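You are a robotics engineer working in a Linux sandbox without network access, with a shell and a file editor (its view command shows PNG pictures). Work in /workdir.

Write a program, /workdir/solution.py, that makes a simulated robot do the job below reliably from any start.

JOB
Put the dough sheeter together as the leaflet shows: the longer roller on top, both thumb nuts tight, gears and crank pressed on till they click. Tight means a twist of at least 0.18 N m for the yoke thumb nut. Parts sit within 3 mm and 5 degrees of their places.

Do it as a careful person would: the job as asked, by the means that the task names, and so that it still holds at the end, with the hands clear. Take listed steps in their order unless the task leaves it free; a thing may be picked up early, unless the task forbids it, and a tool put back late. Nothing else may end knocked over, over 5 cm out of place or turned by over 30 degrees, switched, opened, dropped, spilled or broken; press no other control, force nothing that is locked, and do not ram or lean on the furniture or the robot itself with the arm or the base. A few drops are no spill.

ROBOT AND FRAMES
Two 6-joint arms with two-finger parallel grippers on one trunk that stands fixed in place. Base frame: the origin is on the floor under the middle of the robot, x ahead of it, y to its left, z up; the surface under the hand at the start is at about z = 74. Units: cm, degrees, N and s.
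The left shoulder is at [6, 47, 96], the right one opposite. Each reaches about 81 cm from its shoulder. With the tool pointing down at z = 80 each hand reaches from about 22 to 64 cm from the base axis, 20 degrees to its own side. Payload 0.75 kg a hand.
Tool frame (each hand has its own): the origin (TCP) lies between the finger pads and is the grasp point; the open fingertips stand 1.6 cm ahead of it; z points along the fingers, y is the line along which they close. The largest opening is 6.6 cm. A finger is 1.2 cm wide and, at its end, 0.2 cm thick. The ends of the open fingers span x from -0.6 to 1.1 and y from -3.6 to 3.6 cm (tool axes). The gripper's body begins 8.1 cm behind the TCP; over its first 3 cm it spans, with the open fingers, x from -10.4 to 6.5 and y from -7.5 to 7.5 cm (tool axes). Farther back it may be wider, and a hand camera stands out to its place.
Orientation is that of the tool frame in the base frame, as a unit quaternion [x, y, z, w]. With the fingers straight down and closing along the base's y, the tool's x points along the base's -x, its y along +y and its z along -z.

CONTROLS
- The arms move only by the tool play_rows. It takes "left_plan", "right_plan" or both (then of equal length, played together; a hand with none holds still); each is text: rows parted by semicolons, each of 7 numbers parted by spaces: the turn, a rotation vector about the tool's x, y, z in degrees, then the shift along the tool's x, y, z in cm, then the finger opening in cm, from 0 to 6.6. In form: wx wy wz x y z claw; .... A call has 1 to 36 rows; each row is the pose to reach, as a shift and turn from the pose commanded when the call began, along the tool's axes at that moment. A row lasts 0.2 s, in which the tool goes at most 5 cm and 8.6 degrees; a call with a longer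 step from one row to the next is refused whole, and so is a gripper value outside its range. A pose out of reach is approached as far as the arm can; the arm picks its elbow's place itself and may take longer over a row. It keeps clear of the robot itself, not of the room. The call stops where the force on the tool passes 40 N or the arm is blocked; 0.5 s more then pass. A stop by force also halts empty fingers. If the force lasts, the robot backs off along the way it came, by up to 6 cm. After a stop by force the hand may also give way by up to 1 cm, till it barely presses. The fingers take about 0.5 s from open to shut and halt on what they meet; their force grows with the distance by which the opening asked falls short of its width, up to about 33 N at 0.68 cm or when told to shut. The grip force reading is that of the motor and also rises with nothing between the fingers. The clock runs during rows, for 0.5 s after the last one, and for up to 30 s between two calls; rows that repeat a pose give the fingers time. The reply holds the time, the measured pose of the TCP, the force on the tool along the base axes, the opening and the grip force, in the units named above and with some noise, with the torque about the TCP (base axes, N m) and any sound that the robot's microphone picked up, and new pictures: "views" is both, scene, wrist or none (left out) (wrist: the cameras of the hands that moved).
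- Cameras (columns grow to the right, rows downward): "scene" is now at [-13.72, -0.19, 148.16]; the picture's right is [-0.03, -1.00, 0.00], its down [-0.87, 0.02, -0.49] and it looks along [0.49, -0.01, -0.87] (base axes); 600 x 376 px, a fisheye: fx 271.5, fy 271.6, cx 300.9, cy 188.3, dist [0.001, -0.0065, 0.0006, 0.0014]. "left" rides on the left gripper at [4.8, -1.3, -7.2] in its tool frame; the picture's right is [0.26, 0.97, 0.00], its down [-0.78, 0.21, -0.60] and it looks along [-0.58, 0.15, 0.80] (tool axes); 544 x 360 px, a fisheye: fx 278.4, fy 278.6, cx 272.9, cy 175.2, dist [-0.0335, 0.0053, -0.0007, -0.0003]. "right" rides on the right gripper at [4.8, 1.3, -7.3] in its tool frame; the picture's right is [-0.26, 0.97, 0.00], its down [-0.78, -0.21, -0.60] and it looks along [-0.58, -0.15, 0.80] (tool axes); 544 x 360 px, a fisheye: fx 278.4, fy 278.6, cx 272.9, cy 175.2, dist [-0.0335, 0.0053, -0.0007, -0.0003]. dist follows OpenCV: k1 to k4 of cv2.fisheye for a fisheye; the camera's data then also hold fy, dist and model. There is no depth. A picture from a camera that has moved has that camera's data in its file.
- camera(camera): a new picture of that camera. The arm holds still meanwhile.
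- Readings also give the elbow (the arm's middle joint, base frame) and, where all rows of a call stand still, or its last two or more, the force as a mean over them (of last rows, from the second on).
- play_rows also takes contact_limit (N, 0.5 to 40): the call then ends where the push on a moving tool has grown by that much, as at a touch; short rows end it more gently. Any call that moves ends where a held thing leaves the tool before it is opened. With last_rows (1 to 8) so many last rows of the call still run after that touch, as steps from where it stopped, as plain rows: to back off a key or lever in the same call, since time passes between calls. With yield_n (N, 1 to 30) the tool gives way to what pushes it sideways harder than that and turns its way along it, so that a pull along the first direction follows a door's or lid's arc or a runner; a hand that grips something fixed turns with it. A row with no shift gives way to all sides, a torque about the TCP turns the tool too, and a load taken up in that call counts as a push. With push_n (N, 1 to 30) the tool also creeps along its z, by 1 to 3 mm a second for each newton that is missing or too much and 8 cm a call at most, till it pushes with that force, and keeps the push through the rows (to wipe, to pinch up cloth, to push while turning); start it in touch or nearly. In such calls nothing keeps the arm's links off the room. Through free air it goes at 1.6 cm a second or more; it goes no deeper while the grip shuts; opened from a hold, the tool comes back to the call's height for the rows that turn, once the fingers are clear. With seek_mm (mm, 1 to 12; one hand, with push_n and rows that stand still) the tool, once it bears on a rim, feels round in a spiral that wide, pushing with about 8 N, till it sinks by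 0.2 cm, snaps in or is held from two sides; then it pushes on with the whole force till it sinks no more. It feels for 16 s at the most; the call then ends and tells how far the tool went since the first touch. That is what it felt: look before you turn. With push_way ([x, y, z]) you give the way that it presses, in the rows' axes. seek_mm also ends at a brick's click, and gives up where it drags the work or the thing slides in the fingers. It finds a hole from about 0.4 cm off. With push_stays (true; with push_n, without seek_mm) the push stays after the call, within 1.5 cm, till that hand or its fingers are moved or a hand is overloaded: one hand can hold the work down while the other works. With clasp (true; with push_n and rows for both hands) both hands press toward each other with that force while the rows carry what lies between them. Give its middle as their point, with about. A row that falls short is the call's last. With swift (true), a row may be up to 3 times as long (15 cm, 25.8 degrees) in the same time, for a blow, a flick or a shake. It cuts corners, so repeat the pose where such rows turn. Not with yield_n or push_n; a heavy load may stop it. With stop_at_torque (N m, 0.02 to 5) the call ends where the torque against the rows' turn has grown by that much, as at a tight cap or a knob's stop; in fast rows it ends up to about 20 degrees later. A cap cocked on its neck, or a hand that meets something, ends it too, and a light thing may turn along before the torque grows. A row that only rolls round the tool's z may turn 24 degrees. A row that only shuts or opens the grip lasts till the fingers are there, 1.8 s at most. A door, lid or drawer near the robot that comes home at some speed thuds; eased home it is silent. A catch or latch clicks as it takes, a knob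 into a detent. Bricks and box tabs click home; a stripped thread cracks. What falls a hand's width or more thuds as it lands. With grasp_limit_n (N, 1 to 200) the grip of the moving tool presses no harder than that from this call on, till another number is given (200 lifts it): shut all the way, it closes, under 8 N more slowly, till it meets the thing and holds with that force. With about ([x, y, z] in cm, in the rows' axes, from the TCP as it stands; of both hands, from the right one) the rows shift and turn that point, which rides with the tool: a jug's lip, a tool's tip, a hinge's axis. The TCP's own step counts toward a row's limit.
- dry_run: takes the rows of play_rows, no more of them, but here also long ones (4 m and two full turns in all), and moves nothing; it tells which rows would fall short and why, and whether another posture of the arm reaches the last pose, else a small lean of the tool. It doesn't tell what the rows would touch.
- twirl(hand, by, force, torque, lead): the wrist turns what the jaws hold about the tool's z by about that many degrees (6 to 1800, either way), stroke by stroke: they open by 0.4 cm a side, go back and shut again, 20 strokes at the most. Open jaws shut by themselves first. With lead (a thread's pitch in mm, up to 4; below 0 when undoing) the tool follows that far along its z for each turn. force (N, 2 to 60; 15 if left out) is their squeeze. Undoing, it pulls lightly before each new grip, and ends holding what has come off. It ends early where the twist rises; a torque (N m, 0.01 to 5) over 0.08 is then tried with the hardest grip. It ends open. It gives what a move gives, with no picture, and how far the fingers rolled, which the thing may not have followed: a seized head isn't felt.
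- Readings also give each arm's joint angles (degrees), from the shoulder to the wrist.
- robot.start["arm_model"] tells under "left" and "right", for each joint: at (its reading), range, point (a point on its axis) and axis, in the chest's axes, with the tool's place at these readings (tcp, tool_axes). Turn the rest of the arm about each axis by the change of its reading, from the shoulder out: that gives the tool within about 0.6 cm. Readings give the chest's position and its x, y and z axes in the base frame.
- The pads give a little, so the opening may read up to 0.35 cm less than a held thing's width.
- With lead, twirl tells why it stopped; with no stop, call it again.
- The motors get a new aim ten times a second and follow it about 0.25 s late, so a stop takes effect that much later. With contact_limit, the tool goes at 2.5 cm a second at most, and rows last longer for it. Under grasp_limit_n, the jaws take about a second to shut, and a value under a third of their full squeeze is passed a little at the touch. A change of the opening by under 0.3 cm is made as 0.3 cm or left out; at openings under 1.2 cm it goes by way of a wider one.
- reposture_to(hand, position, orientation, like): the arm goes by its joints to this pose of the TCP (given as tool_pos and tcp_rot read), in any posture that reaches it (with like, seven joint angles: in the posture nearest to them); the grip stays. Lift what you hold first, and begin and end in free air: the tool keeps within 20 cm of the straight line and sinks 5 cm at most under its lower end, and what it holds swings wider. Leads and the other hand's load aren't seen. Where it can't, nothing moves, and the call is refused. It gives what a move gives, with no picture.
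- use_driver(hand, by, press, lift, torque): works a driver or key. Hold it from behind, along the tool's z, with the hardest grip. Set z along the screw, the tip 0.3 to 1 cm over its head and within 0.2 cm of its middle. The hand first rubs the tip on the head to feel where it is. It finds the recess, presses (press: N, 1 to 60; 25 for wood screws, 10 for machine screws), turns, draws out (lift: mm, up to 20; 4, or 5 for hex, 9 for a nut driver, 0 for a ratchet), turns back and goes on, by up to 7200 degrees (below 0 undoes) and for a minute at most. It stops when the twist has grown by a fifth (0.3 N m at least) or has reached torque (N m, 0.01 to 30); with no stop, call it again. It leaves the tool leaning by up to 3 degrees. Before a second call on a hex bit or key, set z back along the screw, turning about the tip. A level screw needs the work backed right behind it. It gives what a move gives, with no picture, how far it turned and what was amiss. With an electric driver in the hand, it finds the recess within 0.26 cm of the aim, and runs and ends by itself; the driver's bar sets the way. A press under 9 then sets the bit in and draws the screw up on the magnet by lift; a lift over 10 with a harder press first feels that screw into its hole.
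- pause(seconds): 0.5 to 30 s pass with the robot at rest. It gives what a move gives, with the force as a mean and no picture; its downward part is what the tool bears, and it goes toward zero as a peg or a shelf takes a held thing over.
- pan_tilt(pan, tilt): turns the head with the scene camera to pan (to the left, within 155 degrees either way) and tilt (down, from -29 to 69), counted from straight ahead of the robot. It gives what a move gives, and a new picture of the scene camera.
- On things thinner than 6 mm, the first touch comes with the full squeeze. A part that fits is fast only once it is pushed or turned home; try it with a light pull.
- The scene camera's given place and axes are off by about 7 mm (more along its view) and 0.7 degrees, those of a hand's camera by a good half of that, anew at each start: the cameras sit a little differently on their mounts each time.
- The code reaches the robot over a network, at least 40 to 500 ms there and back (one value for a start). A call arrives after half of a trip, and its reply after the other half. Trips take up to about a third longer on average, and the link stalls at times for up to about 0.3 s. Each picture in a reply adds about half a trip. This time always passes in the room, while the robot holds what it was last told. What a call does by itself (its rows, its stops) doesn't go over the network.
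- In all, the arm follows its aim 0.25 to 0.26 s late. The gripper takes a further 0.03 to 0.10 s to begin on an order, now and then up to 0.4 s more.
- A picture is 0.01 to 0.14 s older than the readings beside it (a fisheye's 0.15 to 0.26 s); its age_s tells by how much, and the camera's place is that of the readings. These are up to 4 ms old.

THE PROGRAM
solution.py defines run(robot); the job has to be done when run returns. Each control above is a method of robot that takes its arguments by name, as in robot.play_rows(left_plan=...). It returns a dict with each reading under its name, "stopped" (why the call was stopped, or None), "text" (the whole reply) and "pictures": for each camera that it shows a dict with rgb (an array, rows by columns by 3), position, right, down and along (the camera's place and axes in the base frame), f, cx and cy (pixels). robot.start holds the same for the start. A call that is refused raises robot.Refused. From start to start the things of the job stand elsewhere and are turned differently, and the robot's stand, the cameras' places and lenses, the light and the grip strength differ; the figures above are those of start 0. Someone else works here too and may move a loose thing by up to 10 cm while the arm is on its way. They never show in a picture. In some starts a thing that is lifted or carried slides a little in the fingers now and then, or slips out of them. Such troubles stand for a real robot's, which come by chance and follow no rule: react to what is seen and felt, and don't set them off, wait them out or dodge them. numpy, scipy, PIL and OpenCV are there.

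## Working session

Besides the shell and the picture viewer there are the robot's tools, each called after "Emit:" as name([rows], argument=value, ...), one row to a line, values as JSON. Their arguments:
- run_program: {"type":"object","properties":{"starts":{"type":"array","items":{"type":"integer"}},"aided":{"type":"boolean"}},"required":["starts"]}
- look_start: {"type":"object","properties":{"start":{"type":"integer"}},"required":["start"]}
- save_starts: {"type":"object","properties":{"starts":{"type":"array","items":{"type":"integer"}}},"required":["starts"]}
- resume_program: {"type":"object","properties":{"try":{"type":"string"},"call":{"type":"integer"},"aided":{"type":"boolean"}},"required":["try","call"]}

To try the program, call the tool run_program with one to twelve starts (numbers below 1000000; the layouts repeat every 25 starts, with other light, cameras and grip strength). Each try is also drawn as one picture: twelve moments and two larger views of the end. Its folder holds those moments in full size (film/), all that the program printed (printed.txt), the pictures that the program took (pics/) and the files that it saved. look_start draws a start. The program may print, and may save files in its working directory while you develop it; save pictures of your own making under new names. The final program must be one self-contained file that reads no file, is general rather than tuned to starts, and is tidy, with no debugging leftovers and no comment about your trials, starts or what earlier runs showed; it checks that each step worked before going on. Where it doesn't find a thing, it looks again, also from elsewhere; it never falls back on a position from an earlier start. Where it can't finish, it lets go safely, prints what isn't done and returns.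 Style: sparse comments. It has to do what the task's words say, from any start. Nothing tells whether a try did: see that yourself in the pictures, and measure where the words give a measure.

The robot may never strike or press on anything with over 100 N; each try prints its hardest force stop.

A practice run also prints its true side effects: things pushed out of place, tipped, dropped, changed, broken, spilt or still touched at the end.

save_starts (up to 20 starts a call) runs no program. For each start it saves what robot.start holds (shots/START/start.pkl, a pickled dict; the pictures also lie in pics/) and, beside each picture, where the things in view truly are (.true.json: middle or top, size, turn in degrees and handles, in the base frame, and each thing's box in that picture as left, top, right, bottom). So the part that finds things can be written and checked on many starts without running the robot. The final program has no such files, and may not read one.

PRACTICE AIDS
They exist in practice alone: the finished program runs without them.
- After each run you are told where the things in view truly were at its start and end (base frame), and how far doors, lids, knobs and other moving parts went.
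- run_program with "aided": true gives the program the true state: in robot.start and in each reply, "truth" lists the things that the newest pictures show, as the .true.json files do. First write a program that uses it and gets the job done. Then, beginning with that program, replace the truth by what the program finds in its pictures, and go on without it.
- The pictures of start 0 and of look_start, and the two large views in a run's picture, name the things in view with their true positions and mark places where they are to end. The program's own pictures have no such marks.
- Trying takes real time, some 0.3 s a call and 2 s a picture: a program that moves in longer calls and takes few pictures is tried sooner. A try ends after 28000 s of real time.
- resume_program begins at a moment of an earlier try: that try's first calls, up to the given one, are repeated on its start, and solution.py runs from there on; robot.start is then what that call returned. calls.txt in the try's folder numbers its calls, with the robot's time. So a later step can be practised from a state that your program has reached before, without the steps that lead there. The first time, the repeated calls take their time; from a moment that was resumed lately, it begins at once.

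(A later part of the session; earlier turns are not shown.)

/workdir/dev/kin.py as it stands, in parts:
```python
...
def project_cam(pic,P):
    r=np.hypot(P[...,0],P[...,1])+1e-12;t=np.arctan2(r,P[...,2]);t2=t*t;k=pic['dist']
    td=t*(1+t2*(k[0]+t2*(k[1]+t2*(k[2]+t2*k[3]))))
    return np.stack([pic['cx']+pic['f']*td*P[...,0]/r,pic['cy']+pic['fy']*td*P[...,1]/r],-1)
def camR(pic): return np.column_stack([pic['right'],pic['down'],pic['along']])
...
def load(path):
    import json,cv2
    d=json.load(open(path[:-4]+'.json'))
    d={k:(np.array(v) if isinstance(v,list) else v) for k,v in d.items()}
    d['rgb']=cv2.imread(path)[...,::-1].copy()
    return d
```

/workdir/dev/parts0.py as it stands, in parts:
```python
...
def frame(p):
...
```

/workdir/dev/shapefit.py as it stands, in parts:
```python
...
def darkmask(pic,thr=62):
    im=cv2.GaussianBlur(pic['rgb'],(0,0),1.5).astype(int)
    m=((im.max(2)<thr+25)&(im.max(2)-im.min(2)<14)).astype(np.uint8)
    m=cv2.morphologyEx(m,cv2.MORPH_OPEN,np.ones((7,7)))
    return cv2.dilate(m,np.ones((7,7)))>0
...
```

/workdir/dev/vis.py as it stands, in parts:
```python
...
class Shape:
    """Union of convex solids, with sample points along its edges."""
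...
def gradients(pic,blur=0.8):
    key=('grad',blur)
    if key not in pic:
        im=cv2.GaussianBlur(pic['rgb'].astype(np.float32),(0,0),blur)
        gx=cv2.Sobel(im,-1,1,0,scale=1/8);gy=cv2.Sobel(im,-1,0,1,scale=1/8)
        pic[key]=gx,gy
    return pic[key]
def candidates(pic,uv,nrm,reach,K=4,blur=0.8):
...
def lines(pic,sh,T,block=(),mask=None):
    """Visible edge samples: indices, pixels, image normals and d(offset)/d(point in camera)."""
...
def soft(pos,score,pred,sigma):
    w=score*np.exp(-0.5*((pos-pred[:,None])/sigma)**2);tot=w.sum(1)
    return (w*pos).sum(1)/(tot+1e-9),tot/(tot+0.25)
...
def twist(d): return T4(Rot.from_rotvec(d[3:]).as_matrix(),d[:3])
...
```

```bash
cd /workdir; cat dev/shapefit.py dev/fg1.py dev/fg2.py; ls runs; ls start0/pics; cat runs/008_start0/calls.txt | head -30
```

```text
from vis import *
def darkmask(pic,thr=62):
    im=cv2.GaussianBlur(pic['rgb'],(0,0),1.5).astype(int)
    m=((im.max(2)<thr+25)&(im.max(2)-im.min(2)<14)).astype(np.uint8)
    m=cv2.morphologyEx(m,cv2.MORPH_OPEN,np.ones((7,7)))
    return cv2.dilate(m,np.ones((7,7)))>0
def shapefit(make,par,free,views,sched=(6,4,3,2,2,2),psig=0.3,verbose=True,prior=(1.,.1)):
    """views: list of dict(pic,T,mask,block)"""
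    par=dict(par);p0=dict(par)
    for reach in sched:
        sh=make(**par);dV=[]
        for k in free:
            dV.append((make(**{**par,k:par[k]+1e-3},raw=True)-sh.V)*1e3)
        rows=[];n=len(free)+6*len(views)
        for vi,v in enumerate(views):
            i,P,uv,nrm,J,L=lines(v['pic'],sh,v['T'],v.get('block',()),v.get('mask'))
            pos,sc=candidates(v['pic'],uv,nrm,reach+1)
            A=np.zeros((len(i),n));Jo=J@v['T'][:3,:3]
            a,b,t=sh.abt[i].T;a=a.astype(int);b=b.astype(int)
            for j,d in enumerate(dV): A[:,j]=(Jo*(d[a]*(1-t[:,None])+d[b]*t[:,None])).sum(1)
            o=len(free)+6*vi;A[:,o:o+3]=Jo;A[:,o+3:o+6]=np.cross(sh.P[i],Jo)
            rows.append((A,pos,sc,np.minimum(1,L*.25/3)))
        A,pos,sc,wl=[np.concatenate(x) for x in zip(*rows)]
        x=np.zeros(n);reg=np.r_[np.full(len(free),1/psig**2),np.tile([1/prior[0]**2]*3+[1/prior[1]**2]*3,len(views))]
        for sg in np.geomspace(reach*.6,max(.7,reach*.25),8):
            tg,w=soft(pos,sc,A@x,sg);w=w*wl/sg**2*.3
            Hh=A.T@(A*w[:,None])+np.diag(reg);x=np.linalg.solve(Hh,A.T@(w*tg))
        for j,k in enumerate(free): par[k]+=x[j]
        for vi,v in enumerate(views): v['T']=v['T']@twist(x[len(free)+6*vi:][:6])
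    sd=np.sqrt(np.diag(np.linalg.inv(Hh)))
    if verbose:
        tg,w=soft(pos,sc,A@x,1.)
        print('rms',np.sqrt((w*(tg-A@x)**2).sum()/w.sum()),'inl',w.mean(),len(w))
        print(', '.join(f'{k}={par[k]:.3f}({sd[j]:.3f})' for j,k in enumerate(free)))
    return par
def mk(S,marks=(),raw=False,**k):
    return np.vstack(list(S)+[m[0] for m in marks]) if raw else Shape(S,marks=marks,**k)

def genfit(views,par,free,sig,sched=(6,4,3,2,2,2),verbose=True,step=.25):
    """views: list of (pic, fn(par)->(solids,marks,T), opts). sig: prior sd per key (about the initial value)."""
    par=dict(par);p0=dict(par)
    for reach in sched:
        rows=[]
        for pic,fn,opt in views:
            S,M,T=fn(par);sh=Shape(S,marks=M,step=step,mute=opt.get('mute',()))
            i,P,uv,nrm,J,L=lines(pic,sh,T,opt['block'](par) if 'block' in opt else (),opt.get('mask'))
            if not len(i): continue
            pos,sc=candidates(pic,uv,nrm,reach+1)
            a,b,t=sh.abt[i].T;a=a.astype(int);b=b.astype(int);A=np.zeros((len(i),len(free)))
            for j,k in enumerate(free):
                if 'keys' in opt and not opt['keys'](k): continue
                S2,M2,T2=fn({**par,k:par[k]+1e-4});V=app(T2,np.vstack(list(S2)+[m[0] for m in M2]))
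                A[:,j]=(J*(V[a]*(1-t[:,None])+V[b]*t[:,None]-P)).sum(1)*1e4
            rows.append((A,pos,sc,np.minimum(1,L*step/3)))
        A,pos,sc,wl=[np.concatenate(x) for x in zip(*rows)]
        x=np.zeros(len(free));reg=np.array([1/sig(k)**2 for k in free]);off=np.array([p0[k]-par[k] for k in free])
        for sg in np.geomspace(reach*.6,max(.7,reach*.25),8):
            tg,w=soft(pos,sc,A@x,sg);w=w*wl/sg**2*.3
            Hh=A.T@(A*w[:,None])+np.diag(reg);x=np.linalg.solve(Hh,A.T@(w*tg)+reg*off)
        for j,k in enumerate(free): par[k]+=x[j]
    sd=np.sqrt(np.diag(np.linalg.inv(Hh)))
    if verbose:
        tg,w=soft(pos,sc,A@x,1.)
        print('rms',np.sqrt((w*(tg-A@x)**2).sum()/w.sum()).round(2),'inl',w.mean().round(2),len(w))
        print(', '.join(f'{k}={par[k]:.3f}({sd[j]:.3f})' for j,k in enumerate(free) if '#' not in k))
    return par
def pose6(par,tag): return twist(np.array([par.get(f'{tag}#{i}',0.) for i in range(6)]))
from shapefit import *
import glob,pickle
F=[f for f in sorted(glob.glob('/workdir/runs/007_start3/pics/*.png')) if '/000' not in f]
x=pickle.load(open('/workdir/tmp/fg0.pkl','rb'))
P=dict(ax=1.05,az=1.55,bx=.08,nx=2.33,fx=-2.25,zb=-5.1,t0=.15,t1=1.7,t2=1.5,cx=2.25,cz=-5.1,cr=.7,y0=.114,sl=-.091,kx=2.15,kf=-1.5,t3=1.9,nx2=2.33,fx2=-2.25,
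   hx=.3,hd=1.18,hz=-6.12,w0=6.6,w1=5,w2=3.55,w3=2,w4=.8,w5=0)
def finger(p,w,s):
    def V(pts):
        pts=np.array(pts,float);pts[:,1]=s*(w/2+p['y0']+p['sl']*pts[:,2]+pts[:,1]);return pts
    S=[V([(p['ax'],0,p['az']),(p['bx'],0,p['az']),(p['nx'],0,p['zb']),(p['fx'],0,p['zb']),(p['ax'],p['t0'],p['az']),(p['bx'],p['t0'],p['az']),(p['nx2'],p['t1'],p['zb']),(p['fx2'],p['t1'],p['zb'])]),
       V(cyl(p['cr'],0,p['t2'],(p['cx'],p['cz']),axis=1)),V(box(p['kf'],p['kx'],0,p['t3'],-8,-5))]
    M=[(V(ring(.075,-.02,(p['hx']+k*p['hd'],p['hz']),axis=1,n=8)[0]),np.array([0,-s,0.])) for k in (-1,0,1)]
    return S,M
views=[]
for hi,h in enumerate(('left','right')):
    d=x[22-6*hi:28-6*hi];C=T4(Rot.from_rotvec(d[3:]).as_matrix()@CAM[h][1],CAM[h][0]+d[:3])
    for k in range(6):
        def fn(p,k=k,C=C,h=h):
            a,b=finger(p,p[f'w{k}'],1),finger(p,p[f'w{k}'],-1)
            return a[0]+b[0],a[1]+b[1],inv(C@pose6(p,h))
        views.append((load(F[2*k+hi]),fn,{}))
    for i in range(6): P[f'{h}#{i}']=0.
free=[k for k in P if k not in('zb','w0','w5','hx','hz','fx2')]
sig=lambda k:(.2 if int(k[-1])<3 else .007) if '#' in k else .03 if k=='sl' else .3
P=genfit(views,P,free,sig,sched=(5,5,4,4,3,3,2,2),step=.15)
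print({k:round(v,3) for k,v in P.items() if '#' in k})
pickle.dump(P,open('/workdir/tmp/fg1.pkl','wb'))
ims=[]
for i in (0,3,8,11):
    pic,fn,_=views[i];S,M,T=fn(P);ims.append(draw(pic,[(Shape(S,marks=M,step=.1),T)],sc=1.7,rot=False,gamma=.5))
cv2.imwrite('/workdir/tmp/m.png',tile(ims,2))
from shapefit import *
import pickle
np.set_printoptions(suppress=True,precision=3,linewidth=200)
src=open('fg1.py').read();exec(src[src.index('def finger'):src.index('views=[]')])
P=pickle.load(open('/workdir/tmp/fg1.pkl','rb'))
a,b=finger(P,6.6,1),finger(P,6.6,-1);sh=Shape(a[0]+b[0],marks=a[1]+b[1],step=.15,mute=(2,5))
CAM={'left':T4(Rot.from_matrix(np.array([[0.2562, 0.9666, 0], [-0.776, 0.2057, -0.5962], [-0.5762, 0.1528, 0.8029]]).T).as_matrix(),[4.84,-1.28,-7.19]),
'right':T4(Rot.from_matrix(np.array([[-0.2562, 0.9666, 0], [-0.776, -0.2057, -0.5962], [-0.5762, -0.1528, 0.8029]]).T).as_matrix(),[4.84,1.25,-7.33])}
out={'left':[],'right':[]}
for s in range(25):
    d=pickle.load(open(f'/workdir/shots/{s}/start.pkl','rb'))
    for h in out:
        pic=d['pictures'][h]
        R=Rot.from_quat(d[h+'_tcp_rot']).as_matrix();given=R.T@(pic['position']-d[h+'_tool_pos'])
        # grid search on dark mask
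        im=cv2.GaussianBlur(pic['rgb'],(0,0),1.2).astype(float);dark=np.clip((75-im.max(2))/20,-1,1)*(im[...,1]-im[...,0]<12)-(im[...,1]-im[...,0]>=12)
        T=inv(CAM[h]);i,Pc,uv,nrm,J,L=lines(pic,sh,T);k=sh.owner[i]%3==0
        X=sh.P[i][k];eye=CAM[h][:3,3];u2=project_cam(pic,app(T,X))
        sg=[]
        for sgn in (1,-1):
            r=unproject(pic,u2+sgn*3*nrm[k])@CAM[h][:3,:3].T;sg.append(sh.hides(eye,eye+r*30))
        sil=sg[0]!=sg[1];X=X[sil];n=(nrm[k]*np.where(sg[0],1,-1)[:,None])[sil]
        g=np.arange(-.9,.91,.1);G=np.stack(np.meshgrid(g,g,g),-1).reshape(-1,3)
        U=project_cam(pic,(X[None,::3]-eye-G[:,None])@CAM[h][:3,:3])
        f=lambda U:dark[np.clip(U[...,1].round().astype(int),0,359),np.clip(U[...,0].round().astype(int),0,543)]
        sc=sum((f(U+m*n[::3])-f(U-m*n[::3])).mean(1) for m in (2,5));g0=G[sc.argmax()]
        C=T4(CAM[h][:3,:3],eye+g0)
        p={f'c#{i}':0. for i in range(6)}
        p=genfit([(pic,lambda p:(a[0]+b[0],a[1]+b[1],inv(C@pose6(p,'c'))),{'mute':(2,5)})],p,list(p),lambda k:.3 if int(k[-1])<3 else .006,sched=(5,3,2),verbose=False,step=.15)
        C=C@pose6(p,'c');o=np.r_[C[:3,3]-given,np.degrees(Rot.from_matrix(CAM[h][:3,:3].T@C[:3,:3]).as_rotvec())]
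        out[h].append(np.r_[o,given,sc.max(),pic['f'],pic['cx'],pic['cy']])
for h in out:
    o=np.array(out[h]);print(h,'\nmean',o.mean(0),'\nsd',o.std(0),'\nmin',o.min(0),'\nmax',o.max(0))
002_start1
004_start0
005_start0
006_start0
007_start3
008_start0
008_start13
008_start8
000_left.json
000_left.png
000_right.json
000_right.png
000_scene.json
000_scene.png
1 0.9 s reposture_to
2 1.9 s reposture_to
3 5.3 s play_rows
4 7.3 s play_rows
5 11.7 s play_rows
6 13.0 s pause
7 13.2 s camera
8 15.6 s play_rows
9 16.9 s pause
10 17.1 s camera
11 19.0 s play_rows
12 20.2 s pause
13 20.5 s camera
14 21.8 s play_rows
15 22.1 s camera
16 23.3 s play_rows
17 23.6 s camera
18 24.9 s play_rows
19 25.2 s camera
20 26.5 s play_rows
21 26.8 s camera
22 28.1 s play_rows
23 28.4 s camera
24 29.7 s play_rows
25 30.1 s camera
26 31.4 s play_rows
27 31.7 s camera
28 33.0 s play_rows
29 33.3 s camera
30 34.6 s play_rows
```

View /workdir/start0/pics/000_scene.png

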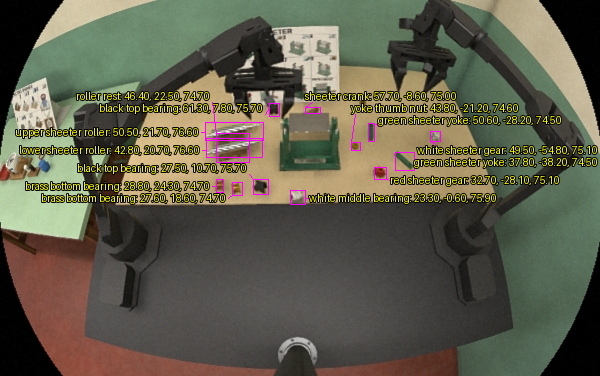

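```bash
cd /workdir; cat dev/mont.py dev/crop.py; ls runs/007_start3/pics | tr '\n' ' ' | head -c 1500; echo; cat shots/0/pics/000_scene.true.json | head -c 2500
```

```text
import sys,cv2,numpy as np
# mont.py out cols scale rot files...
out,cols,sc,rot=sys.argv[1],int(sys.argv[2]),float(sys.argv[3]),int(sys.argv[4])
ims=[]
for f in sys.argv[5:]:
    im=cv2.imread(f)
    if rot: im=im[::-1,::-1].copy()
    im=cv2.resize(im,None,fx=sc,fy=sc,interpolation=cv2.INTER_CUBIC if sc>1 else cv2.INTER_AREA)
    cv2.putText(im,f.split('/')[-1][:-4],(5,18),0,.6,(0,255,255),2)
    ims.append(im)
H=max(i.shape[0] for i in ims);W=max(i.shape[1] for i in ims)
ims=[cv2.copyMakeBorder(i,0,H-i.shape[0],0,W-i.shape[1],0) for i in ims]
while len(ims)%cols: ims.append(np.zeros_like(ims[0]))
cv2.imwrite(out,np.vstack([np.hstack(ims[i:i+cols]) for i in range(0,len(ims),cols)]))
import sys,cv2,numpy as np
# crop.py out cols size rot file:cx,cy,half ...
out,cols,size,rot=sys.argv[1],int(sys.argv[2]),int(sys.argv[3]),int(sys.argv[4])
ims=[]
for a in sys.argv[5:]:
    f,c=a.split(':');cx,cy,h=map(float,c.split(','))
    im=cv2.imread(f)
    if rot: im=im[::-1,::-1].copy()
    s=size/(2*h)
    M=np.array([[s,0,-(cx-h)*s],[0,s,-(cy-h)*s]])
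    ims.append(cv2.warpAffine(im,M,(size,size),flags=cv2.INTER_CUBIC))
while len(ims)%cols: ims.append(np.zeros_like(ims[0]))
cv2.imwrite(out,np.vstack([np.hstack(ims[i:i+cols]) for i in range(0,len(ims),cols)]))
000_left.json 000_left.png 000_right.json 000_right.png 000_scene.json 000_scene.png 007_left.json 007_left.png 008_right.json 008_right.png 010_left.json 010_left.png 011_right.json 011_right.png 014_left.json 014_left.png 015_right.json 015_right.png 017_left.json 017_left.png 018_right.json 018_right.png 020_left.json 020_left.png 021_right.json 021_right.png 024_left.json 024_left.png 025_right.json 025_right.png 033_right.json 033_right.png 046_left.json 046_left.png 052_left.json 052_left.png 060_left.json 060_left.png 064_left.json 064_left.png 068_left.json 068_left.png 
{"time_s": 0.0, "things": [{"name": "brass bottom bearing", "centre": [28.8, 24.3, 74.7], "size": [2.3, 3.6, 1.4], "yaw": 95.0, "tilt": 0, "foot_top_z": [74.0, 75.4], "box": [216, 179, 223, 192]}, {"name": "brass bottom bearing", "centre": [27.6, 18.6, 74.7], "size": [2.3, 3.6, 1.4], "yaw": 106.0, "tilt": 0, "foot_top_z": [74.0, 75.4], "box": [232, 182, 242, 195]}, {"name": "white middle bearing", "centre": [52.1, 2.7, 75.9], "size": [2.3, 3.6, 3.7], "yaw": 28.0, "tilt": 0, "foot_top_z": [74.0, 77.7]}, {"name": "white middle bearing", "centre": [23.3, -0.6, 75.9], "size": [2.3, 3.6, 3.7], "yaw": 21.0, "tilt": 0, "foot_top_z": [74.0, 77.7], "box": [290, 190, 305, 204]}, {"name": "black top bearing", "centre": [27.5, 10.7, 75.7], "size": [2.3, 3.6, 3.4], "yaw": 163.0, "tilt": 0, "foot_top_z": [74.0, 77.4], "box": [253, 179, 268, 194]}, {"name": "black top bearing", "centre": [61.3, 7.8, 75.7], "size": [2.3, 3.6, 3.4], "yaw": -173.0, "tilt": 0, "foot_top_z": [74.0, 77.4], "box": [269, 103,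 279, 116]}, {"name": "lower sheeter roller", "centre": [42.8, 20.7, 76.6], "size": [3.6, 3.6, 19.5], "yaw": 13.0, "tilt": 90, "foot_top_z": [74.7, 78.5], "box": [206, 138, 262, 157]}, {"name": "upper sheeter roller", "centre": [50.5, 21.7, 76.6], "size": [3.6, 3.6, 21.0], "yaw": -167.0, "tilt": 90, "foot_top_z": [74.7, 78.5], "box": [205, 122, 263, 140]}, {"name": "green sheeter yoke", "centre": [50.6, -28.2, 74.5], "size": [1.8, 8.0, 1.0], "yaw": -100.0, "tilt": 0, "foot_top_z": [74.0, 75.0], "box": [368, 123, 374, 141]}, {"name": "green sheeter yoke", "centre": [37.8, -38.2, 74.5], "size": [1.8, 8.0, 1.0], "yaw": -52.0, "tilt": 0, "foot_top_z": [74.0, 75.0], "box": [395, 152, 414, 170]}, {"name": "yoke thumb nut", "centre": [66.1, -27.7, 74.6], "size": [2.6, 2.5, 1.2], "yaw": -149.0, "tilt": 0, "foot_top_z": [74.0, 75.2]}, {"name": "yoke thumb nut", "centre": [43.8, -21.2, 74.6], "size": [2.6, 2.5, 1.2], "yaw": 88.0, "tilt": 0, "foot_top_z": [74.0, 75.2], "box": [351, 142, 360, 150]}, {"name": "white sheeter gear", "centre": [49.5, -54.8, 75.1], "size": [4.2, 4.4, 2.2], "yaw": -161.0, "tilt": 0, "foot_top_z": [74.0, 76.2], "box": [430, 131, 440, 141]}, {"name": "red sheeter gear", "centre": [32.7, -28.1, 75.1], "size": [4.4, 4.2, 2.2], "yaw": 70.0, "tilt": 0, "foot_top_z": [74.0, 76.2], "box": [374, 167, 386, 179]}, {"name": "sheeter crank", "centre": [57.7, -8.6, 75.0], "size": [8.1, 2.1, 6.0], "yaw": 36.0, "tilt": 90, "foot_top_z": [73.9, 76.1], "box": [305, 107, 320, 1
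```

```bash
cd /workdir; python dev/mont.py tmp/m.png 2 1.4 1 runs/007_start3/pics/033_right.png runs/007_start3/pics/046_left.png runs/007_start3/pics/060_left.png runs/007_start3/pics/068_left.png runs/006_start0/pics/008_right.png runs/006_start0/pics/019_right.png
```

```text
(no output)
```

View /workdir/tmp/m.png

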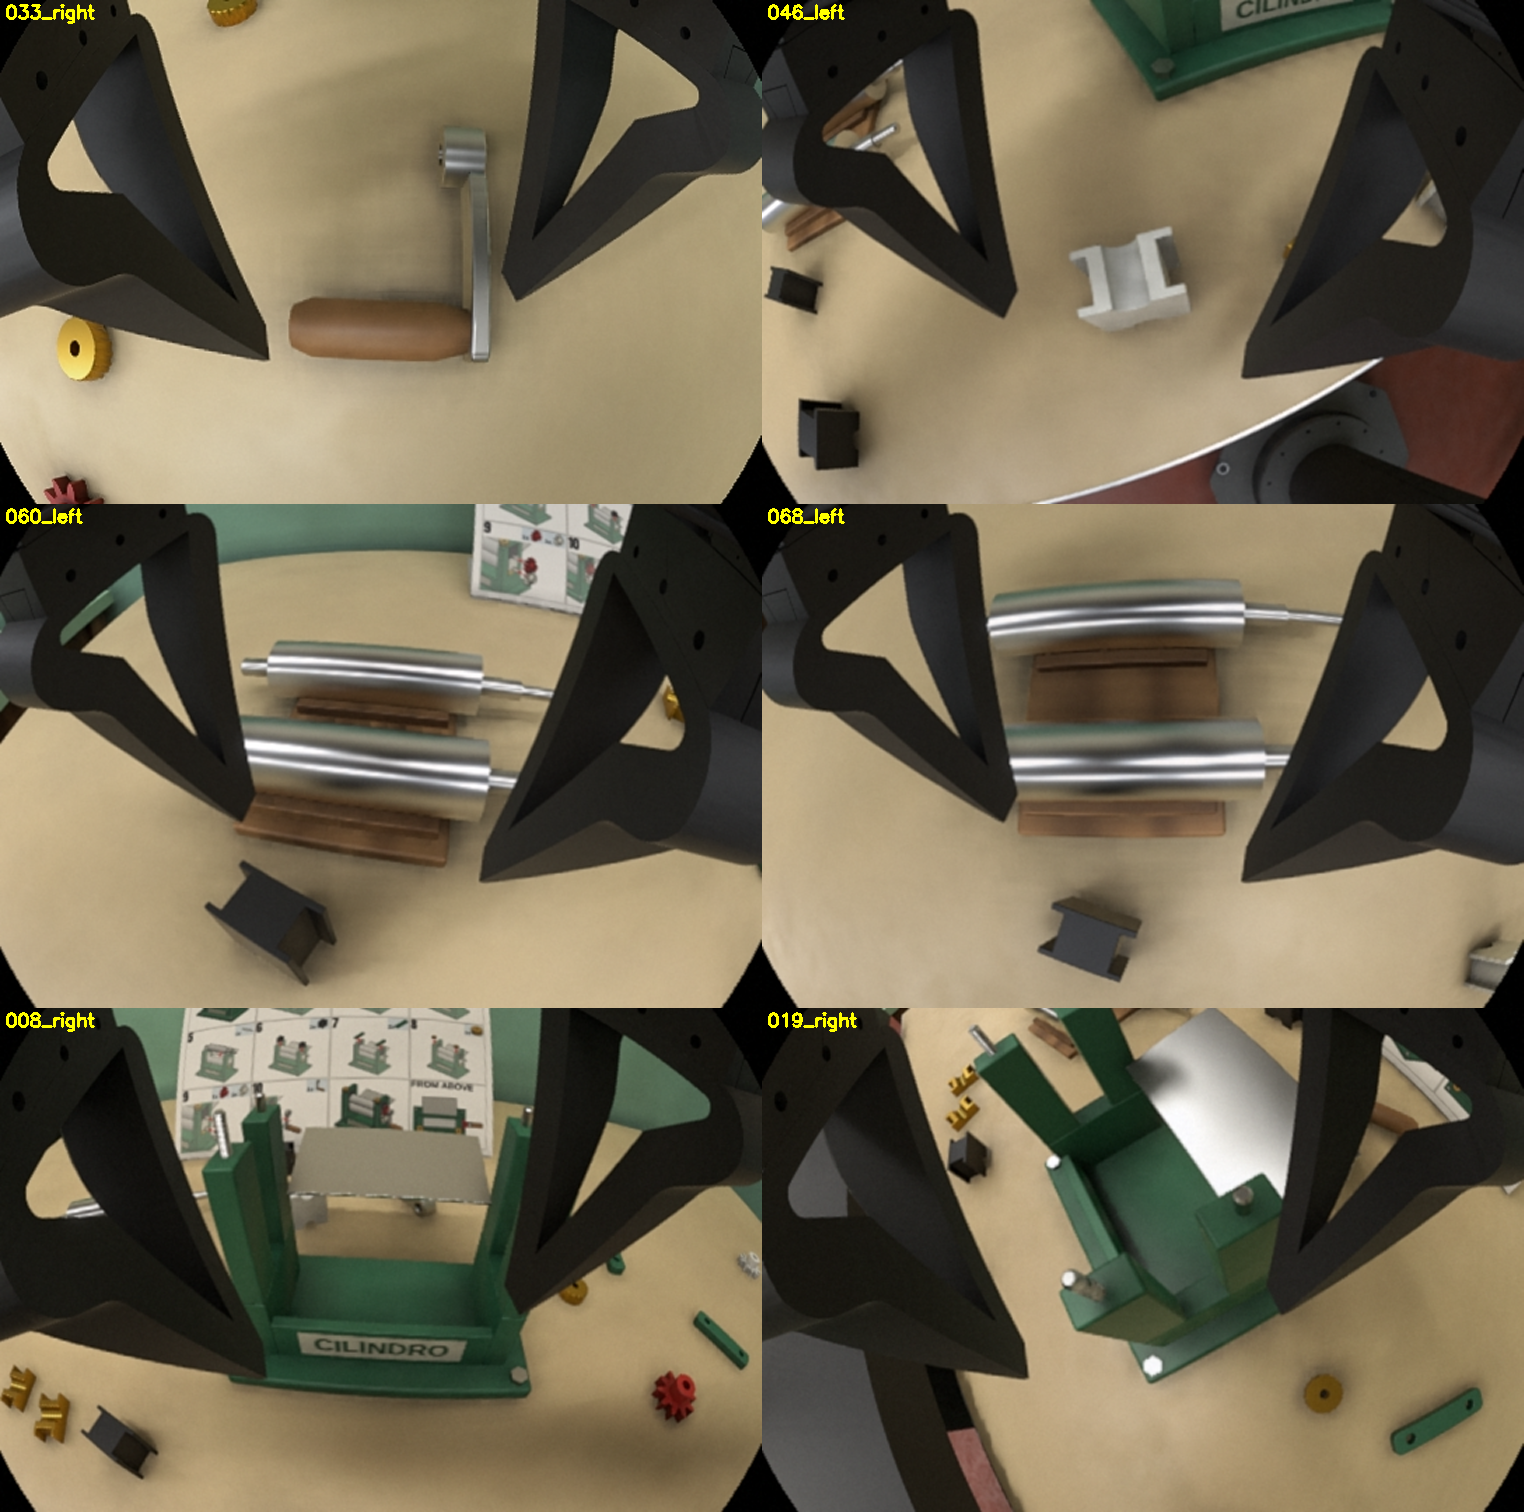

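```bash
cd /workdir; cat > dev/an1.py <<'EOF'
from parts0 import *
import sys,time
np.set_printoptions(suppress=True,precision=2,linewidth=200)
P=pickle.load(open('/workdir/tmp/parts0.pkl','rb'))
P.update(bx=5.96,by=9.96,bz=1.15,y0=6.63,y1=8.18,xi=1.27,xo=3.98,top=14.78,floor=6.18,sx=2.7,px=2.7,sz=17,pz=15.8,sr=.28,pr=.28,sc=.15,pc=.1,st=.2,pt=.25)
S,M=frame(P);FR=Shape(S,marks=M,step=.4)
CAM0={'left':T4(Rot.from_matrix(np.array([[0.2562, 0.9666, 0], [-0.776, 0.2057, -0.5962], [-0.5762, 0.1528, 0.8029]]).T).as_matrix(),[4.84,-1.28,-7.19]),
'right':T4(Rot.from_matrix(np.array([[-0.2562, 0.9666, 0], [-0.776, -0.2057, -0.5962], [-0.5762, -0.1528, 0.8029]]).T).as_matrix(),[4.84,1.25,-7.33])}
def response(pic,spread):
    key=('resp',spread)
    if key not in pic:
        gx,gy=gradients(pic,1.0);xx,yy,xy=(gx*gx).sum(2),(gy*gy).sum(2),(gx*gy).sum(2);m=xx+yy
        out=[]
        for k in range(12):
            c,s=np.cos(k*np.pi/12),np.sin(k*np.pi/12);g=c*c*xx+s*s*yy+2*c*s*xy
            r=(m/(m+15)*(g/(m+1e-6))**8).astype(np.float32)
            if spread: r=cv2.GaussianBlur(cv2.dilate(r,np.ones((spread,spread))),(0,0),spread*.4)
            out.append(r)
        pic[key]=np.array(out)
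    return pic[key]
def track(pic,sh,T,mask=None,sched=(6,4,3,2),prior=(1.,.05),block=()):
    for reach in sched:
        i,Pc,uv,nrm,J,L=lines(pic,sh,T,block,mask)
        pos,sc=candidates(pic,uv,nrm,reach+1);Jo=J@T[:3,:3];A=np.c_[Jo,np.cross(sh.P[i],Jo)];wl=np.minimum(1,L*.4/3)
        x=np.zeros(6);reg=np.diag([1/prior[0]**2]*3+[1/prior[1]**2]*3)
        for sg in np.geomspace(reach*.6,max(.7,reach*.25),8):
            tg,w=soft(pos,sc,A@x,sg);w=w*wl/sg**2*.3
            H=A.T@(A*w[:,None]);x=np.linalg.solve(H+reg,A.T@(w*tg))
        T=T@twist(x)
    tg,w=soft(pos,sc,A@x,1.)
    return T,H,(w*wl).sum()/wl.sum()
def coarse(pic,sh,T,mask):
    i,Pc,uv,nrm,J,L=lines(pic,sh,T,(),mask);k=np.flatnonzero(L*.4>1.5);k=k[::max(1,len(k)//250)]
    b=np.round(np.arctan2(nrm[k,1],nrm[k,0])/np.pi*12).astype(int)%12
    g=np.radians(np.arange(-9,9.1,.75));G=np.stack(np.meshgrid(g,g,np.radians([-5,-2.5,0,2.5,5])),-1).reshape(-1,3)
    R=Rot.from_rotvec(G).as_matrix();U=project_cam(pic,np.einsum('hij,nj->hni',R,Pc[k])).round().astype(int)
    r=response(pic,5)*~mask
    s=r[b[None],np.clip(U[...,1],0,359),np.clip(U[...,0],0,543)].mean(1)
    out=[]
    for _ in range(3):
        j=s.argmax();out.append(T4(R[j])@T);s[np.linalg.norm(G-G[j],axis=1)<.06]=-1
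    return out
if __name__=='__main__':
  lay=pickle.load(open('/workdir/tmp/layouts.pkl','rb'))
  for st in (0,8,13):
    log=pickle.load(open(f'/workdir/runs/008_start{st}/log.pkl','rb'));F=lay[st][0];res=[];prev=None
    for e in log:
        pic=e['pic'];mask=darkmask(pic);t=time.time()
        T0=inv(T4(camR(pic),pic['position']))@F
        if e['tag']=='view': c=[track(pic,FR,T,mask) for T in coarse(pic,FR,T0,mask)]
        else: c=[track(pic,FR,prev[0]@inv(prev[1])@T0,mask,sched=(4,3,2))]
        T,H,q=max(c,key=lambda x:x[2]);prev=T,T0
        res.append(dict(h=e['h'],tag=e['tag'],T=T,H=H,q=q,cmd=e['cmd'][e['h']],r=e['r'],cam=T4(camR(pic),pic['position'])))
        D=T0@inv(T)
        if e['tag']=='view': print(st,e['h'],'q %.2f'%q,D[:3,3],np.degrees(Rot.from_matrix(D[:3,:3]).as_rotvec()),q6(e['r'][e['h']+'_joint angles']).round(),'%.2f'%(time.time()-t))
        for k in [k for k in pic if isinstance(k,tuple)]: del pic[k]
    pickle.dump(res,open(f'/workdir/tmp/an1_{st}.pkl','wb'))
EOF
cd dev; python an1.py > ../tmp/an1.txt; head -48 ../tmp/an1.txt; awk '{print $4}' ../tmp/an1.txt | sort | head -12 | tr '\n' ' '
```

```text
0 left q 0.70 [-0.24  0.17  0.4 ] [-0.65 -1.64  0.13] [ 65.  38.  54.  -6.  60. 148.] 0.40
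0 left q 0.66 [-0.59  0.08  0.15] [-1.7  -0.63 -0.18] [ 40.  56.  34.  45.  78. 126.] 0.30
0 left q 0.68 [-0.41 -0.04  0.22] [-1.05 -1.3   0.28] [ 50.  39.  51.  20.  58. 143.] 0.31
0 left q 0.70 [-0.13 -0.72 -0.36] [ 1.24 -1.14  0.08] [  53.   39.   50.  -12.   69. -124.] 0.32
0 left q 0.68 [-0.36 -0.01 -0.02] [ 1.17 -1.03  1.08] [  70.   22.   94.  -65.   32. -121.] 0.32
0 left q 0.64 [ 0.81  0.03 -0.28] [1.21 1.38 1.3 ] [ 42.  26.  72.  21.  84. -27.] 0.33
0 left q 0.65 [ 0.55  0.56 -0.22] [1.09 1.38 1.5 ] [ 31.  20. 102.  56.  70. -16.] 0.32
0 left q 0.67 [-0.08 -0.66 -0.45] [ 0.36 -1.81  0.44] [  45.   20.   87.   16.   40. -142.] 0.27
0 left q 0.68 [-0.46  0.07  0.3 ] [-1.29 -1.08 -0.11] [ 52.  46.  35.  18.  74. 136.] 0.28
0 left q 0.68 [-0.36  0.38  0.13] [-1.25  1.05  1.16] [30. 34. 81. 71. 65. 64.] 0.28
0 left q 0.68 [-0.48 -0.05  0.23] [-0.89 -1.34 -0.13] [ 54.  44.  34.  12.  72. 152.] 0.31
0 left q 0.68 [-0.41 -0.09  0.15] [-0.02 -1.76 -0.16] [ 61.  46.  37. -15.  69. 171.] 0.27
0 left q 0.68 [ 0.72 -0.34  0.1 ] [-0.12  1.72  1.11] [ 70.  41.  53. -18.  96.   4.] 0.30
0 left q 0.67 [-0.42 -0.18 -0.03] [ 1.76 -1.2   0.02] [  75.   36.   53.  -41.   75. -137.] 0.31
0 left q 0.68 [-0.28  0.25  0.27] [-1.7   0.25  0.95] [40. 36. 63. 46. 66. 85.] 0.32
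0 left q 0.63 [ 0.6   0.56 -0.38] [1.93 0.81 1.2 ] [ 34.  19. 112.  72.  60. -37.] 0.28
0 left q 0.68 [ 0.85 -0.03  0.31] [-0.78  1.17  1.25] [64. 41. 55. -3. 85. 28.] 0.28
0 left q 0.68 [-0.44 -0.34  0.07] [-1.21 -0.35  1.12] [ 37.  20.  93.  68.  27. 118.] 0.29
0 left q 0.66 [-0.34 -0.05  0.08] [-0.95 -0.89  1.2 ] [ 48.  23.  93.  45.  24. 126.] 0.28
0 left q 0.68 [-0.46  0.37  0.27] [-1.69  0.59  0.35] [38. 45. 37. 44. 88. 93.] 0.29
0 left q 0.71 [-0.02  0.33  0.49] [-1.11 -1.16  0.57] [ 62.  46.  41.   7.  59. 124.] 0.30
0 left q 0.69 [-0.26  0.2   0.32] [-0.05 -1.82  0.28] [ 70.  42.  57. -23.  54. 166.] 0.33
0 right q 0.64 [-0.47 -0.15  0.04] [-2.16 -0.25 -2.05] [  18.   33.   77.   36.   71. -151.] 0.29
0 right q 0.68 [ 1.17 -0.36  0.36] [-0.48 -1.43 -2.19] [ 50.  28.  60.   4.  69. 147.] 0.27
0 right q 0.64 [ 0.6  -1.03 -0.12] [ 0.53 -1.25 -1.19] [ 35.  18. 104.  67.  32. 121.] 0.27
0 right q 0.69 [ 1.11 -0.8   0.11] [ 0.91 -1.05 -0.72] [ 41.  14. 106.  65.  25. 104.] 0.28
0 right q 0.67 [ 1.26 -0.15  0.44] [-0.21 -1.32 -3.31] [ 58.  45.  34.  -5.  90. 142.] 0.31
0 right q 0.66 [ 0.4  -1.21  0.63] [1.03 2.28 1.67] [ 63.   3. 119. -68.  38. -54.] 0.31
0 right q 0.71 [0.67 0.95 0.45] [ 2.27  1.84 -0.19] [42. 14. 88. 29. 69. 26.] 0.31
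0 right q 0.70 [-0.01 -0.7   0.09] [-2.55  0.33 -1.49] [  34.   36.   54.   12.   77. -144.] 0.27
0 right q 0.68 [-0.2   0.86  0.4 ] [-1.76  3.29  0.1 ] [ 22.  26.  90.  34.  81. -68.] 0.28
0 right q 0.69 [1.24 0.2  0.28] [ 1.56 -0.94 -1.55] [ 46.  24.  78.  22.  57. 100.] 0.31
0 right q 0.66 [ 0.72 -0.16 -0.52] [ 0.07 -1.02 -3.12] [ 38.  48.  42.  34.  84. 149.] 0.30
0 right q 0.66 [ 1.16 -0.52  0.46] [-1.27 -1.28 -2.81] [ 59.  42.  46. -11.  82. 161.] 0.30
0 right q 0.65 [ 0.94 -0.68  0.06] [-1.05 -1.27 -1.97] [ 42.  38.  56.  12.  64. 164.] 0.26
0 right q 0.62 [-0.45  0.75  0.63] [ 2.51  3.07 -0.26] [ 62.  26.  65. -11.  96.   4.] 0.30
0 right q 0.67 [ 0.88  0.45 -0.57] [ 1.79 -0.3  -3.4 ] [ 28.  50.  32.  55.  94. 115.] 0.28
0 right q 0.67 [ 0.44 -1.2   0.64] [-3.09  0.73 -1.34] [  57.   42.   40.  -24.   84. -145.] 0.25
0 right q 0.68 [1.24 0.73 0.36] [ 2.15 -0.69 -2.1 ] [53. 37. 54. 16. 73. 94.] 0.31
0 right q 0.69 [1.1  0.75 0.01] [ 2.65  0.06 -1.88] [44. 36. 59. 28. 77. 79.] 0.27
0 right q 0.68 [ 1.02 -0.55 -0.07] [-0.25 -1.51 -1.99] [ 41.  30.  67.  27.  60. 148.] 0.27
0 right q 0.67 [-0.08 -1.19  1.1 ] [-2.53  3.37  0.12] [ 71.  35.  64. -52.  85. -99.] 0.26
0 right q 0.64 [-0.08  0.39  1.01] [ 3.49  0.86 -0.48] [ 77.  16. 102. -33.  74.  33.] 0.30
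0 right q 0.67 [ 1.1  -0.49  0.1 ] [-0.82 -1.15 -2.82] [ 43.  42.  34.  15.  83. 156.] 0.28
8 left q 0.70 [-0.58  1.05 -0.25] [0.73 4.17 0.03] [  58.   31.   71.  -31.   50. -118.] 0.27
8 left q 0.68 [-1.37  0.14 -0.08] [-3.19  1.67 -1.91] [ 68.  25.  85. -38.  75. -19.] 0.30
8 left q 0.69 [-0.35  0.87 -0.43] [ 3.36  1.06 -2.22] [ 43.  33.  57.  23.  60. 151.] 0.29
8 left q 0.68 [-0.54  0.82 -0.35] [ 3.13  0.98 -2.35] [ 37.  40.  57.  31.  60. 148.] 0.25
0.43 0.51 0.62 0.63 0.63 0.63 0.64 0.64 0.64 0.64 0.64 0.64 
```

```bash
cd /workdir; cat > dev/an2.py <<'EOF'
from an1 import *
from scipy.optimize import least_squares
def frames(h,q):
    s=SIDE[h];q=np.radians(q)
    R0=Rz(s*q[0]);R1=R0@Ry(q[1]);E=SH[h]+R1@np.array([5.955,0,30]);R2=R1@Ry(q[2]);W=E+R2[:,2]*L2
    R3=R2@Rz(s*q[3]);R4=R3@Ry(q[4]);R=R4@Rz(s*q[5]);p=W+R[:,2]*L3
    ax=np.array([[0,0,s],R0[:,1],R0[:,1],s*R2[:,2],R3[:,1],s*R4[:,2]]);pt=np.array([SH[h],SH[h],E,W,W,W])
    return ax,pt,p,R,E,W
def torques(h,q):
    ax,pt,p,R,E,W=frames(h,q)
    ms=[(.8,(SH[h]+E)/2+(E-SH[h])*.15,2),(.7,E+(W-E)*.55,3),(.9,W+R[:,2]*9.5+R[:,0]*0,6)]
    t=np.zeros(6)
    for m,c,n in ms: t[:n]+=(np.cross(c-pt,[0,0,-9.81*m])*ax).sum(1)[:n]/100
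    return t
def read(e):
    h=e['h'];return T4(Rot.from_quat(e['r'][h+'_tcp_rot']).as_matrix(),e['r'][h+'_tool_pos'])
lay=pickle.load(open('/workdir/tmp/layouts.pkl','rb'))
if __name__=='__main__':
  for st in (0,8,13):
    res=pickle.load(open(f'/workdir/tmp/an1_{st}.pkl','rb'))
    for h in SH:
        E=[e for e in res if e['h']==h and e['tag']=='view' and e['q']>.55]
        Q=[ik(h,read(e)[:3,3],read(e)[:3,:3]) for e in E];TQ=[torques(h,q) for q in Q]
        dirs=[np.sign(b-a) for a,b in zip([Q[0]]+Q,Q)]
        for name,use in (('off',(1,0,0,0)),('off+flex',(1,1,0,0)),('off+flex+base',(1,1,0,1)),('+back',(1,1,1,1))):
            def f(x,out=False):
                F=T4(Rz(np.radians(x[2])),[x[0],x[1],0])@T4(p=-lay[st][0][:3,3]*[1,1,0]);F=T4(Rz(np.radians(x[2])),lay[st][0][:3,3]+[x[0],x[1],0]);r=[]
                C=CAM0[h]@twist(np.r_[x[3:6],np.radians(x[6:9])]);B=T4(p=SH[h])@twist(use[3]*np.r_[x[27:30],np.radians(x[30:33])])@T4(p=-SH[h])
                for e,q,t,d in zip(E,Q,TQ,dirs):
                    p,R=fk(h,q+x[9:15]+use[1]*x[15:21]*t+use[2]*x[21:27]*d)
                    Tm=F@inv(e['T'])@inv(C);Tp=B@T4(R,p)
                    r.append(np.r_[Tm[:3,3]-Tp[:3,3],np.degrees(Rot.from_matrix(Tm[:3,:3]@Tp[:3,:3].T).as_rotvec())])
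                r=np.array(r)
                if out: return r
                return np.r_[(r/[.1,.1,.1,.3,.3,.3]).ravel(),x/np.r_[1,1,2,[.4]*3,[.3]*3,[3]*6,[2]*6,[1]*6,[.5]*3,[.5]*3]]
            x=least_squares(f,np.zeros(33)).x;r=f(x,True)
            print(st,h,name,'rms',np.sqrt((r**2).mean(0)));print('    F',x[:3],'cam',x[3:9],'off',x[9:15],'flex',x[15:21],'back',x[21:27],'base',x[27:])
EOF
cd dev; python an2.py
```

```text
0 left off rms [0.04 0.04 0.06 0.12 0.18 0.09]
    F [-0.07 -0.12  0.51] cam [ 0.05 -0.02 -0.23  0.13 -0.07 -0.07] off [-0.1   0.37 -0.15 -1.72  0.39  0.6 ] flex [0. 0. 0. 0. 0. 0.] back [0. 0. 0. 0. 0. 0.] base [0. 0. 0. 0. 0. 0.]
0 left off+flex rms [0.04 0.04 0.06 0.12 0.15 0.1 ]
    F [-0.07 -0.13  0.52] cam [ 0.05 -0.02 -0.25  0.13 -0.07 -0.06] off [-0.09  0.24 -0.52 -1.78  0.34  0.63] flex [ 0.    0.02  0.11 -0.22 -0.02  0.  ] back [0. 0. 0. 0. 0. 0.] base [0. 0. 0. 0. 0. 0.]
0 left off+flex+base rms [0.03 0.02 0.04 0.09 0.11 0.06]
    F [-0.12 -0.08  0.61] cam [ 0.03 -0.01 -0.26  0.14 -0.06 -0.06] off [-0.07  0.28 -0.1  -1.58  0.38  0.79] flex [ 0.    0.01  0.04 -0.09 -0.06  0.  ] back [-0.  0. -0. -0. -0.  0.] base [ 0.03  0.02 -0.11  0.02 -0.42  0.  ]
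0 left +back rms [0.03 0.02 0.03 0.09 0.11 0.06]
    F [-0.12 -0.08  0.61] cam [ 0.03 -0.01 -0.25  0.15 -0.06 -0.06] off [-0.07  0.23 -0.1  -1.59  0.4   0.8 ] flex [ 0.    0.02  0.04 -0.08 -0.04  0.  ] back [ 0.01 -0.    0.02  0.    0.01  0.  ] base [ 0.03  0.02 -0.12  0.02 -0.41  0.  ]
0 right off rms [0.05 0.04 0.06 0.14 0.14 0.09]
    F [-0.75 -0.52 -0.45] cam [ 0.39  0.03  0.4   0.09 -0.01 -0.06] off [-1.14  0.03 -0.27  2.65  1.75 -2.91] flex [0. 0. 0. 0. 0. 0.] back [0. 0. 0. 0. 0. 0.] base [0. 0. 0. 0. 0. 0.]
0 right off+flex rms [0.05 0.04 0.06 0.14 0.13 0.09]
    F [-0.75 -0.53 -0.45] cam [ 0.39  0.03  0.41  0.09 -0.01 -0.07] off [-1.14 -0.09  0.16  2.65  1.75 -2.91] flex [-0.    0.01 -0.11  0.05  0.1   0.  ] back [0. 0. 0. 0. 0. 0.] base [0. 0. 0. 0. 0. 0.]
0 right off+flex+base rms [0.03 0.03 0.05 0.08 0.13 0.07]
    F [-0.63 -0.45 -0.32] cam [ 0.37  0.04  0.37  0.07  0.01 -0.05] off [-1.06 -0.28  0.03  2.49  1.79 -3.01] flex [ 0.    0.01 -0.05  0.03  0.   -0.  ] back [ 0.  0. -0.  0.  0.  0.] base [ 0.16  0.11 -0.11  0.16  0.23 -0.03]
0 right +back rms [0.03 0.03 0.05 0.08 0.12 0.08]
    F [-0.64 -0.46 -0.32] cam [ 0.37  0.03  0.38  0.07  0.01 -0.05] off [-1.06 -0.26 -0.09  2.5   1.8  -3.01] flex [-0.    0.01 -0.02  0.05  0.01  0.  ] back [0.01 0.02 0.02 0.02 0.01 0.04] base [ 0.16  0.11 -0.12  0.16  0.23 -0.03]
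8 left off rms [0.03 0.04 0.03 0.1  0.11 0.09]
    F [ 0.83 -0.86 -0.24] cam [-0.43  0.17  0.06  0.18 -0.03 -0.03] off [ 0.27 -0.04 -0.    0.1  -3.23  2.75] flex [0. 0. 0. 0. 0. 0.] back [0. 0. 0. 0. 0. 0.] base [0. 0. 0. 0. 0. 0.]
8 left off+flex rms [0.03 0.04 0.03 0.1  0.11 0.09]
    F [ 0.83 -0.85 -0.25] cam [-0.43  0.17  0.06  0.16 -0.03 -0.03] off [ 0.27 -0.22 -0.22  0.12 -3.22  2.73] flex [-0.    0.02  0.06 -0.05 -0.17  0.  ] back [0. 0. 0. 0. 0. 0.] base [0. 0. 0. 0. 0. 0.]
8 left off+flex+base rms [0.02 0.04 0.03 0.1  0.11 0.09]
    F [ 0.68 -0.67 -0.27] cam [-0.43  0.17  0.07  0.15 -0.04 -0.03] off [ 0.24 -0.14 -0.17  0.09 -3.22  2.68] flex [ 0.    0.02  0.05 -0.05 -0.18  0.  ] back [ 0.  0.  0. -0. -0. -0.] base [-0.17  0.17 -0.   -0.07  0.04 -0.01]
8 left +back rms [0.02 0.04 0.03 0.1  0.1  0.09]
    F [ 0.67 -0.66 -0.27] cam [-0.43  0.17  0.06  0.15 -0.04 -0.03] off [ 0.24 -0.17 -0.09  0.08 -3.22  2.68] flex [ 0.    0.01  0.04 -0.05 -0.18  0.  ] back [ 0.01 -0.   -0.01  0.01 -0.    0.02] base [-0.17  0.17 -0.02 -0.07  0.05 -0.01]
8 right off rms [0.03 0.04 0.04 0.1  0.14 0.07]
    F [-0.47 -0.47 -0.13] cam [-0.04 -0.03  1.09 -0.22  0.14  0.04] off [-0.34  0.01  0.03  0.93  1.17 -5.06] flex [0. 0. 0. 0. 0. 0.] back [0. 0. 0. 0. 0. 0.] base [0. 0. 0. 0. 0. 0.]
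8 right off+flex rms [0.03 0.04 0.04 0.09 0.13 0.08]
    F [-0.46 -0.46 -0.13] cam [-0.04 -0.02  1.08 -0.25  0.13  0.04] off [-0.34  0.03  0.11  0.93  1.14 -5.06] flex [ 0.    0.   -0.03 -0.15  0.03  0.  ] back [0. 0. 0. 0. 0. 0.] base [0. 0. 0. 0. 0. 0.]
8 right off+flex+base rms [0.03 0.04 0.04 0.09 0.12 0.08]
    F [-0.38 -0.38 -0.11] cam [-0.05 -0.02  1.07 -0.25  0.14  0.04] off [-0.32 -0.04  0.12  0.91  1.16 -5.08] flex [ 0.    0.01 -0.02 -0.14  0.04 -0.  ] back [-0.  0. -0.  0.  0.  0.] base [ 0.1   0.09 -0.05  0.07  0.   -0.01]
8 right +back rms [0.03 0.04 0.03 0.09 0.12 0.08]
    F [-0.38 -0.38 -0.1 ] cam [-0.05 -0.01  1.06 -0.25  0.14  0.05] off [-0.32 -0.11  0.17  0.92  1.16 -5.08] flex [-0.    0.02 -0.04 -0.14  0.02  0.  ] back [-0.01 -0.02 -0.01 -0.01 -0.01  0.02] base [ 0.1   0.09 -0.05  0.07 -0.   -0.01]
13 left off rms [0.04 0.05 0.04 0.11 0.12 0.14]
    F [ 0.65 -0.73  0.4 ] cam [ 0.06  0.   -0.73 -0.2  -0.08 -0.09] off [ 0.52  0.46 -0.67 -2.6  -0.53  1.58] flex [0. 0. 0. 0. 0. 0.] back [0. 0. 0. 0. 0. 0.] base [0. 0. 0. 0. 0. 0.]
13 left off+flex rms [0.04 0.05 0.04 0.11 0.13 0.13]
    F [ 0.65 -0.73  0.4 ] cam [ 0.06 -0.01 -0.72 -0.17 -0.08 -0.08] off [ 0.52  0.54 -0.7  -2.6  -0.55  1.59] flex [-0.   -0.01  0.01  0.12  0.15  0.  ] back [0. 0. 0. 0. 0. 0.] base [0. 0. 0. 0. 0. 0.]
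13 left off+flex+base rms [0.04 0.05 0.04 0.11 0.11 0.12]
    F [ 0.48 -0.56  0.43] cam [ 0.05  0.01 -0.76 -0.16 -0.1  -0.1 ] off [ 0.53  0.47 -0.79 -2.58 -0.51  1.63] flex [-0.    0.    0.05  0.21  0.11  0.  ] back [-0. -0.  0.  0. -0.  0.] base [-0.12  0.14 -0.11 -0.09 -0.18 -0.01]
13 left +back rms [0.03 0.05 0.04 0.11 0.1  0.12]
    F [ 0.49 -0.57  0.43] cam [ 0.05  0.01 -0.76 -0.15 -0.1  -0.1 ] off [ 0.53  0.58 -0.88 -2.57 -0.51  1.64] flex [ 0.   -0.    0.06  0.2   0.14  0.  ] back [-0.01  0.03  0.02 -0.    0.    0.01] base [-0.12  0.14 -0.1  -0.09 -0.2  -0.01]
13 right off rms [0.05 0.04 0.06 0.15 0.15 0.12]
    F [-0.44 -0.53  0.22] cam [ 0.07  0.37 -0.77 -0.28  0.35  0.26] off [-0.14  0.1  -0.46  1.93  0.54  0.13] flex [0. 0. 0. 0. 0. 0.] back [0. 0. 0. 0. 0. 0.] base [0. 0. 0. 0. 0. 0.]
13 right off+flex rms [0.06 0.04 0.06 0.14 0.15 0.12]
    F [-0.43 -0.52  0.23] cam [ 0.07  0.36 -0.79 -0.28  0.35  0.25] off [-0.15  0.31 -0.98  1.95  0.54  0.1 ] flex [ 0.   -0.02  0.12 -0.07 -0.08  0.  ] back [0. 0. 0. 0. 0. 0.] base [0. 0. 0. 0. 0. 0.]
13 right off+flex+base rms [0.05 0.04 0.04 0.12 0.13 0.12]
    F [-0.33 -0.43  0.3 ] cam [ 0.06  0.35 -0.76 -0.33  0.33  0.24] off [-0.16  0.47 -0.51  1.85  0.55 -0.02] flex [-0.   -0.01  0.01  0.04 -0.13 -0.  ] back [-0.  0. -0. -0.  0.  0.] base [ 0.08  0.11 -0.01  0.4  -0.03 -0.  ]
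13 right +back rms [0.05 0.04 0.03 0.13 0.13 0.11]
    F [-0.31 -0.42  0.31] cam [ 0.06  0.35 -0.76 -0.34  0.33  0.24] off [-0.16  0.56 -0.61  1.85  0.56 -0.04] flex [ 0.   -0.01  0.01 -0.02 -0.14  0.  ] back [-0.01  0.02  0.03 -0.01 -0.02 -0.03] base [ 0.08  0.1   0.02  0.38  0.01 -0.  ]
```

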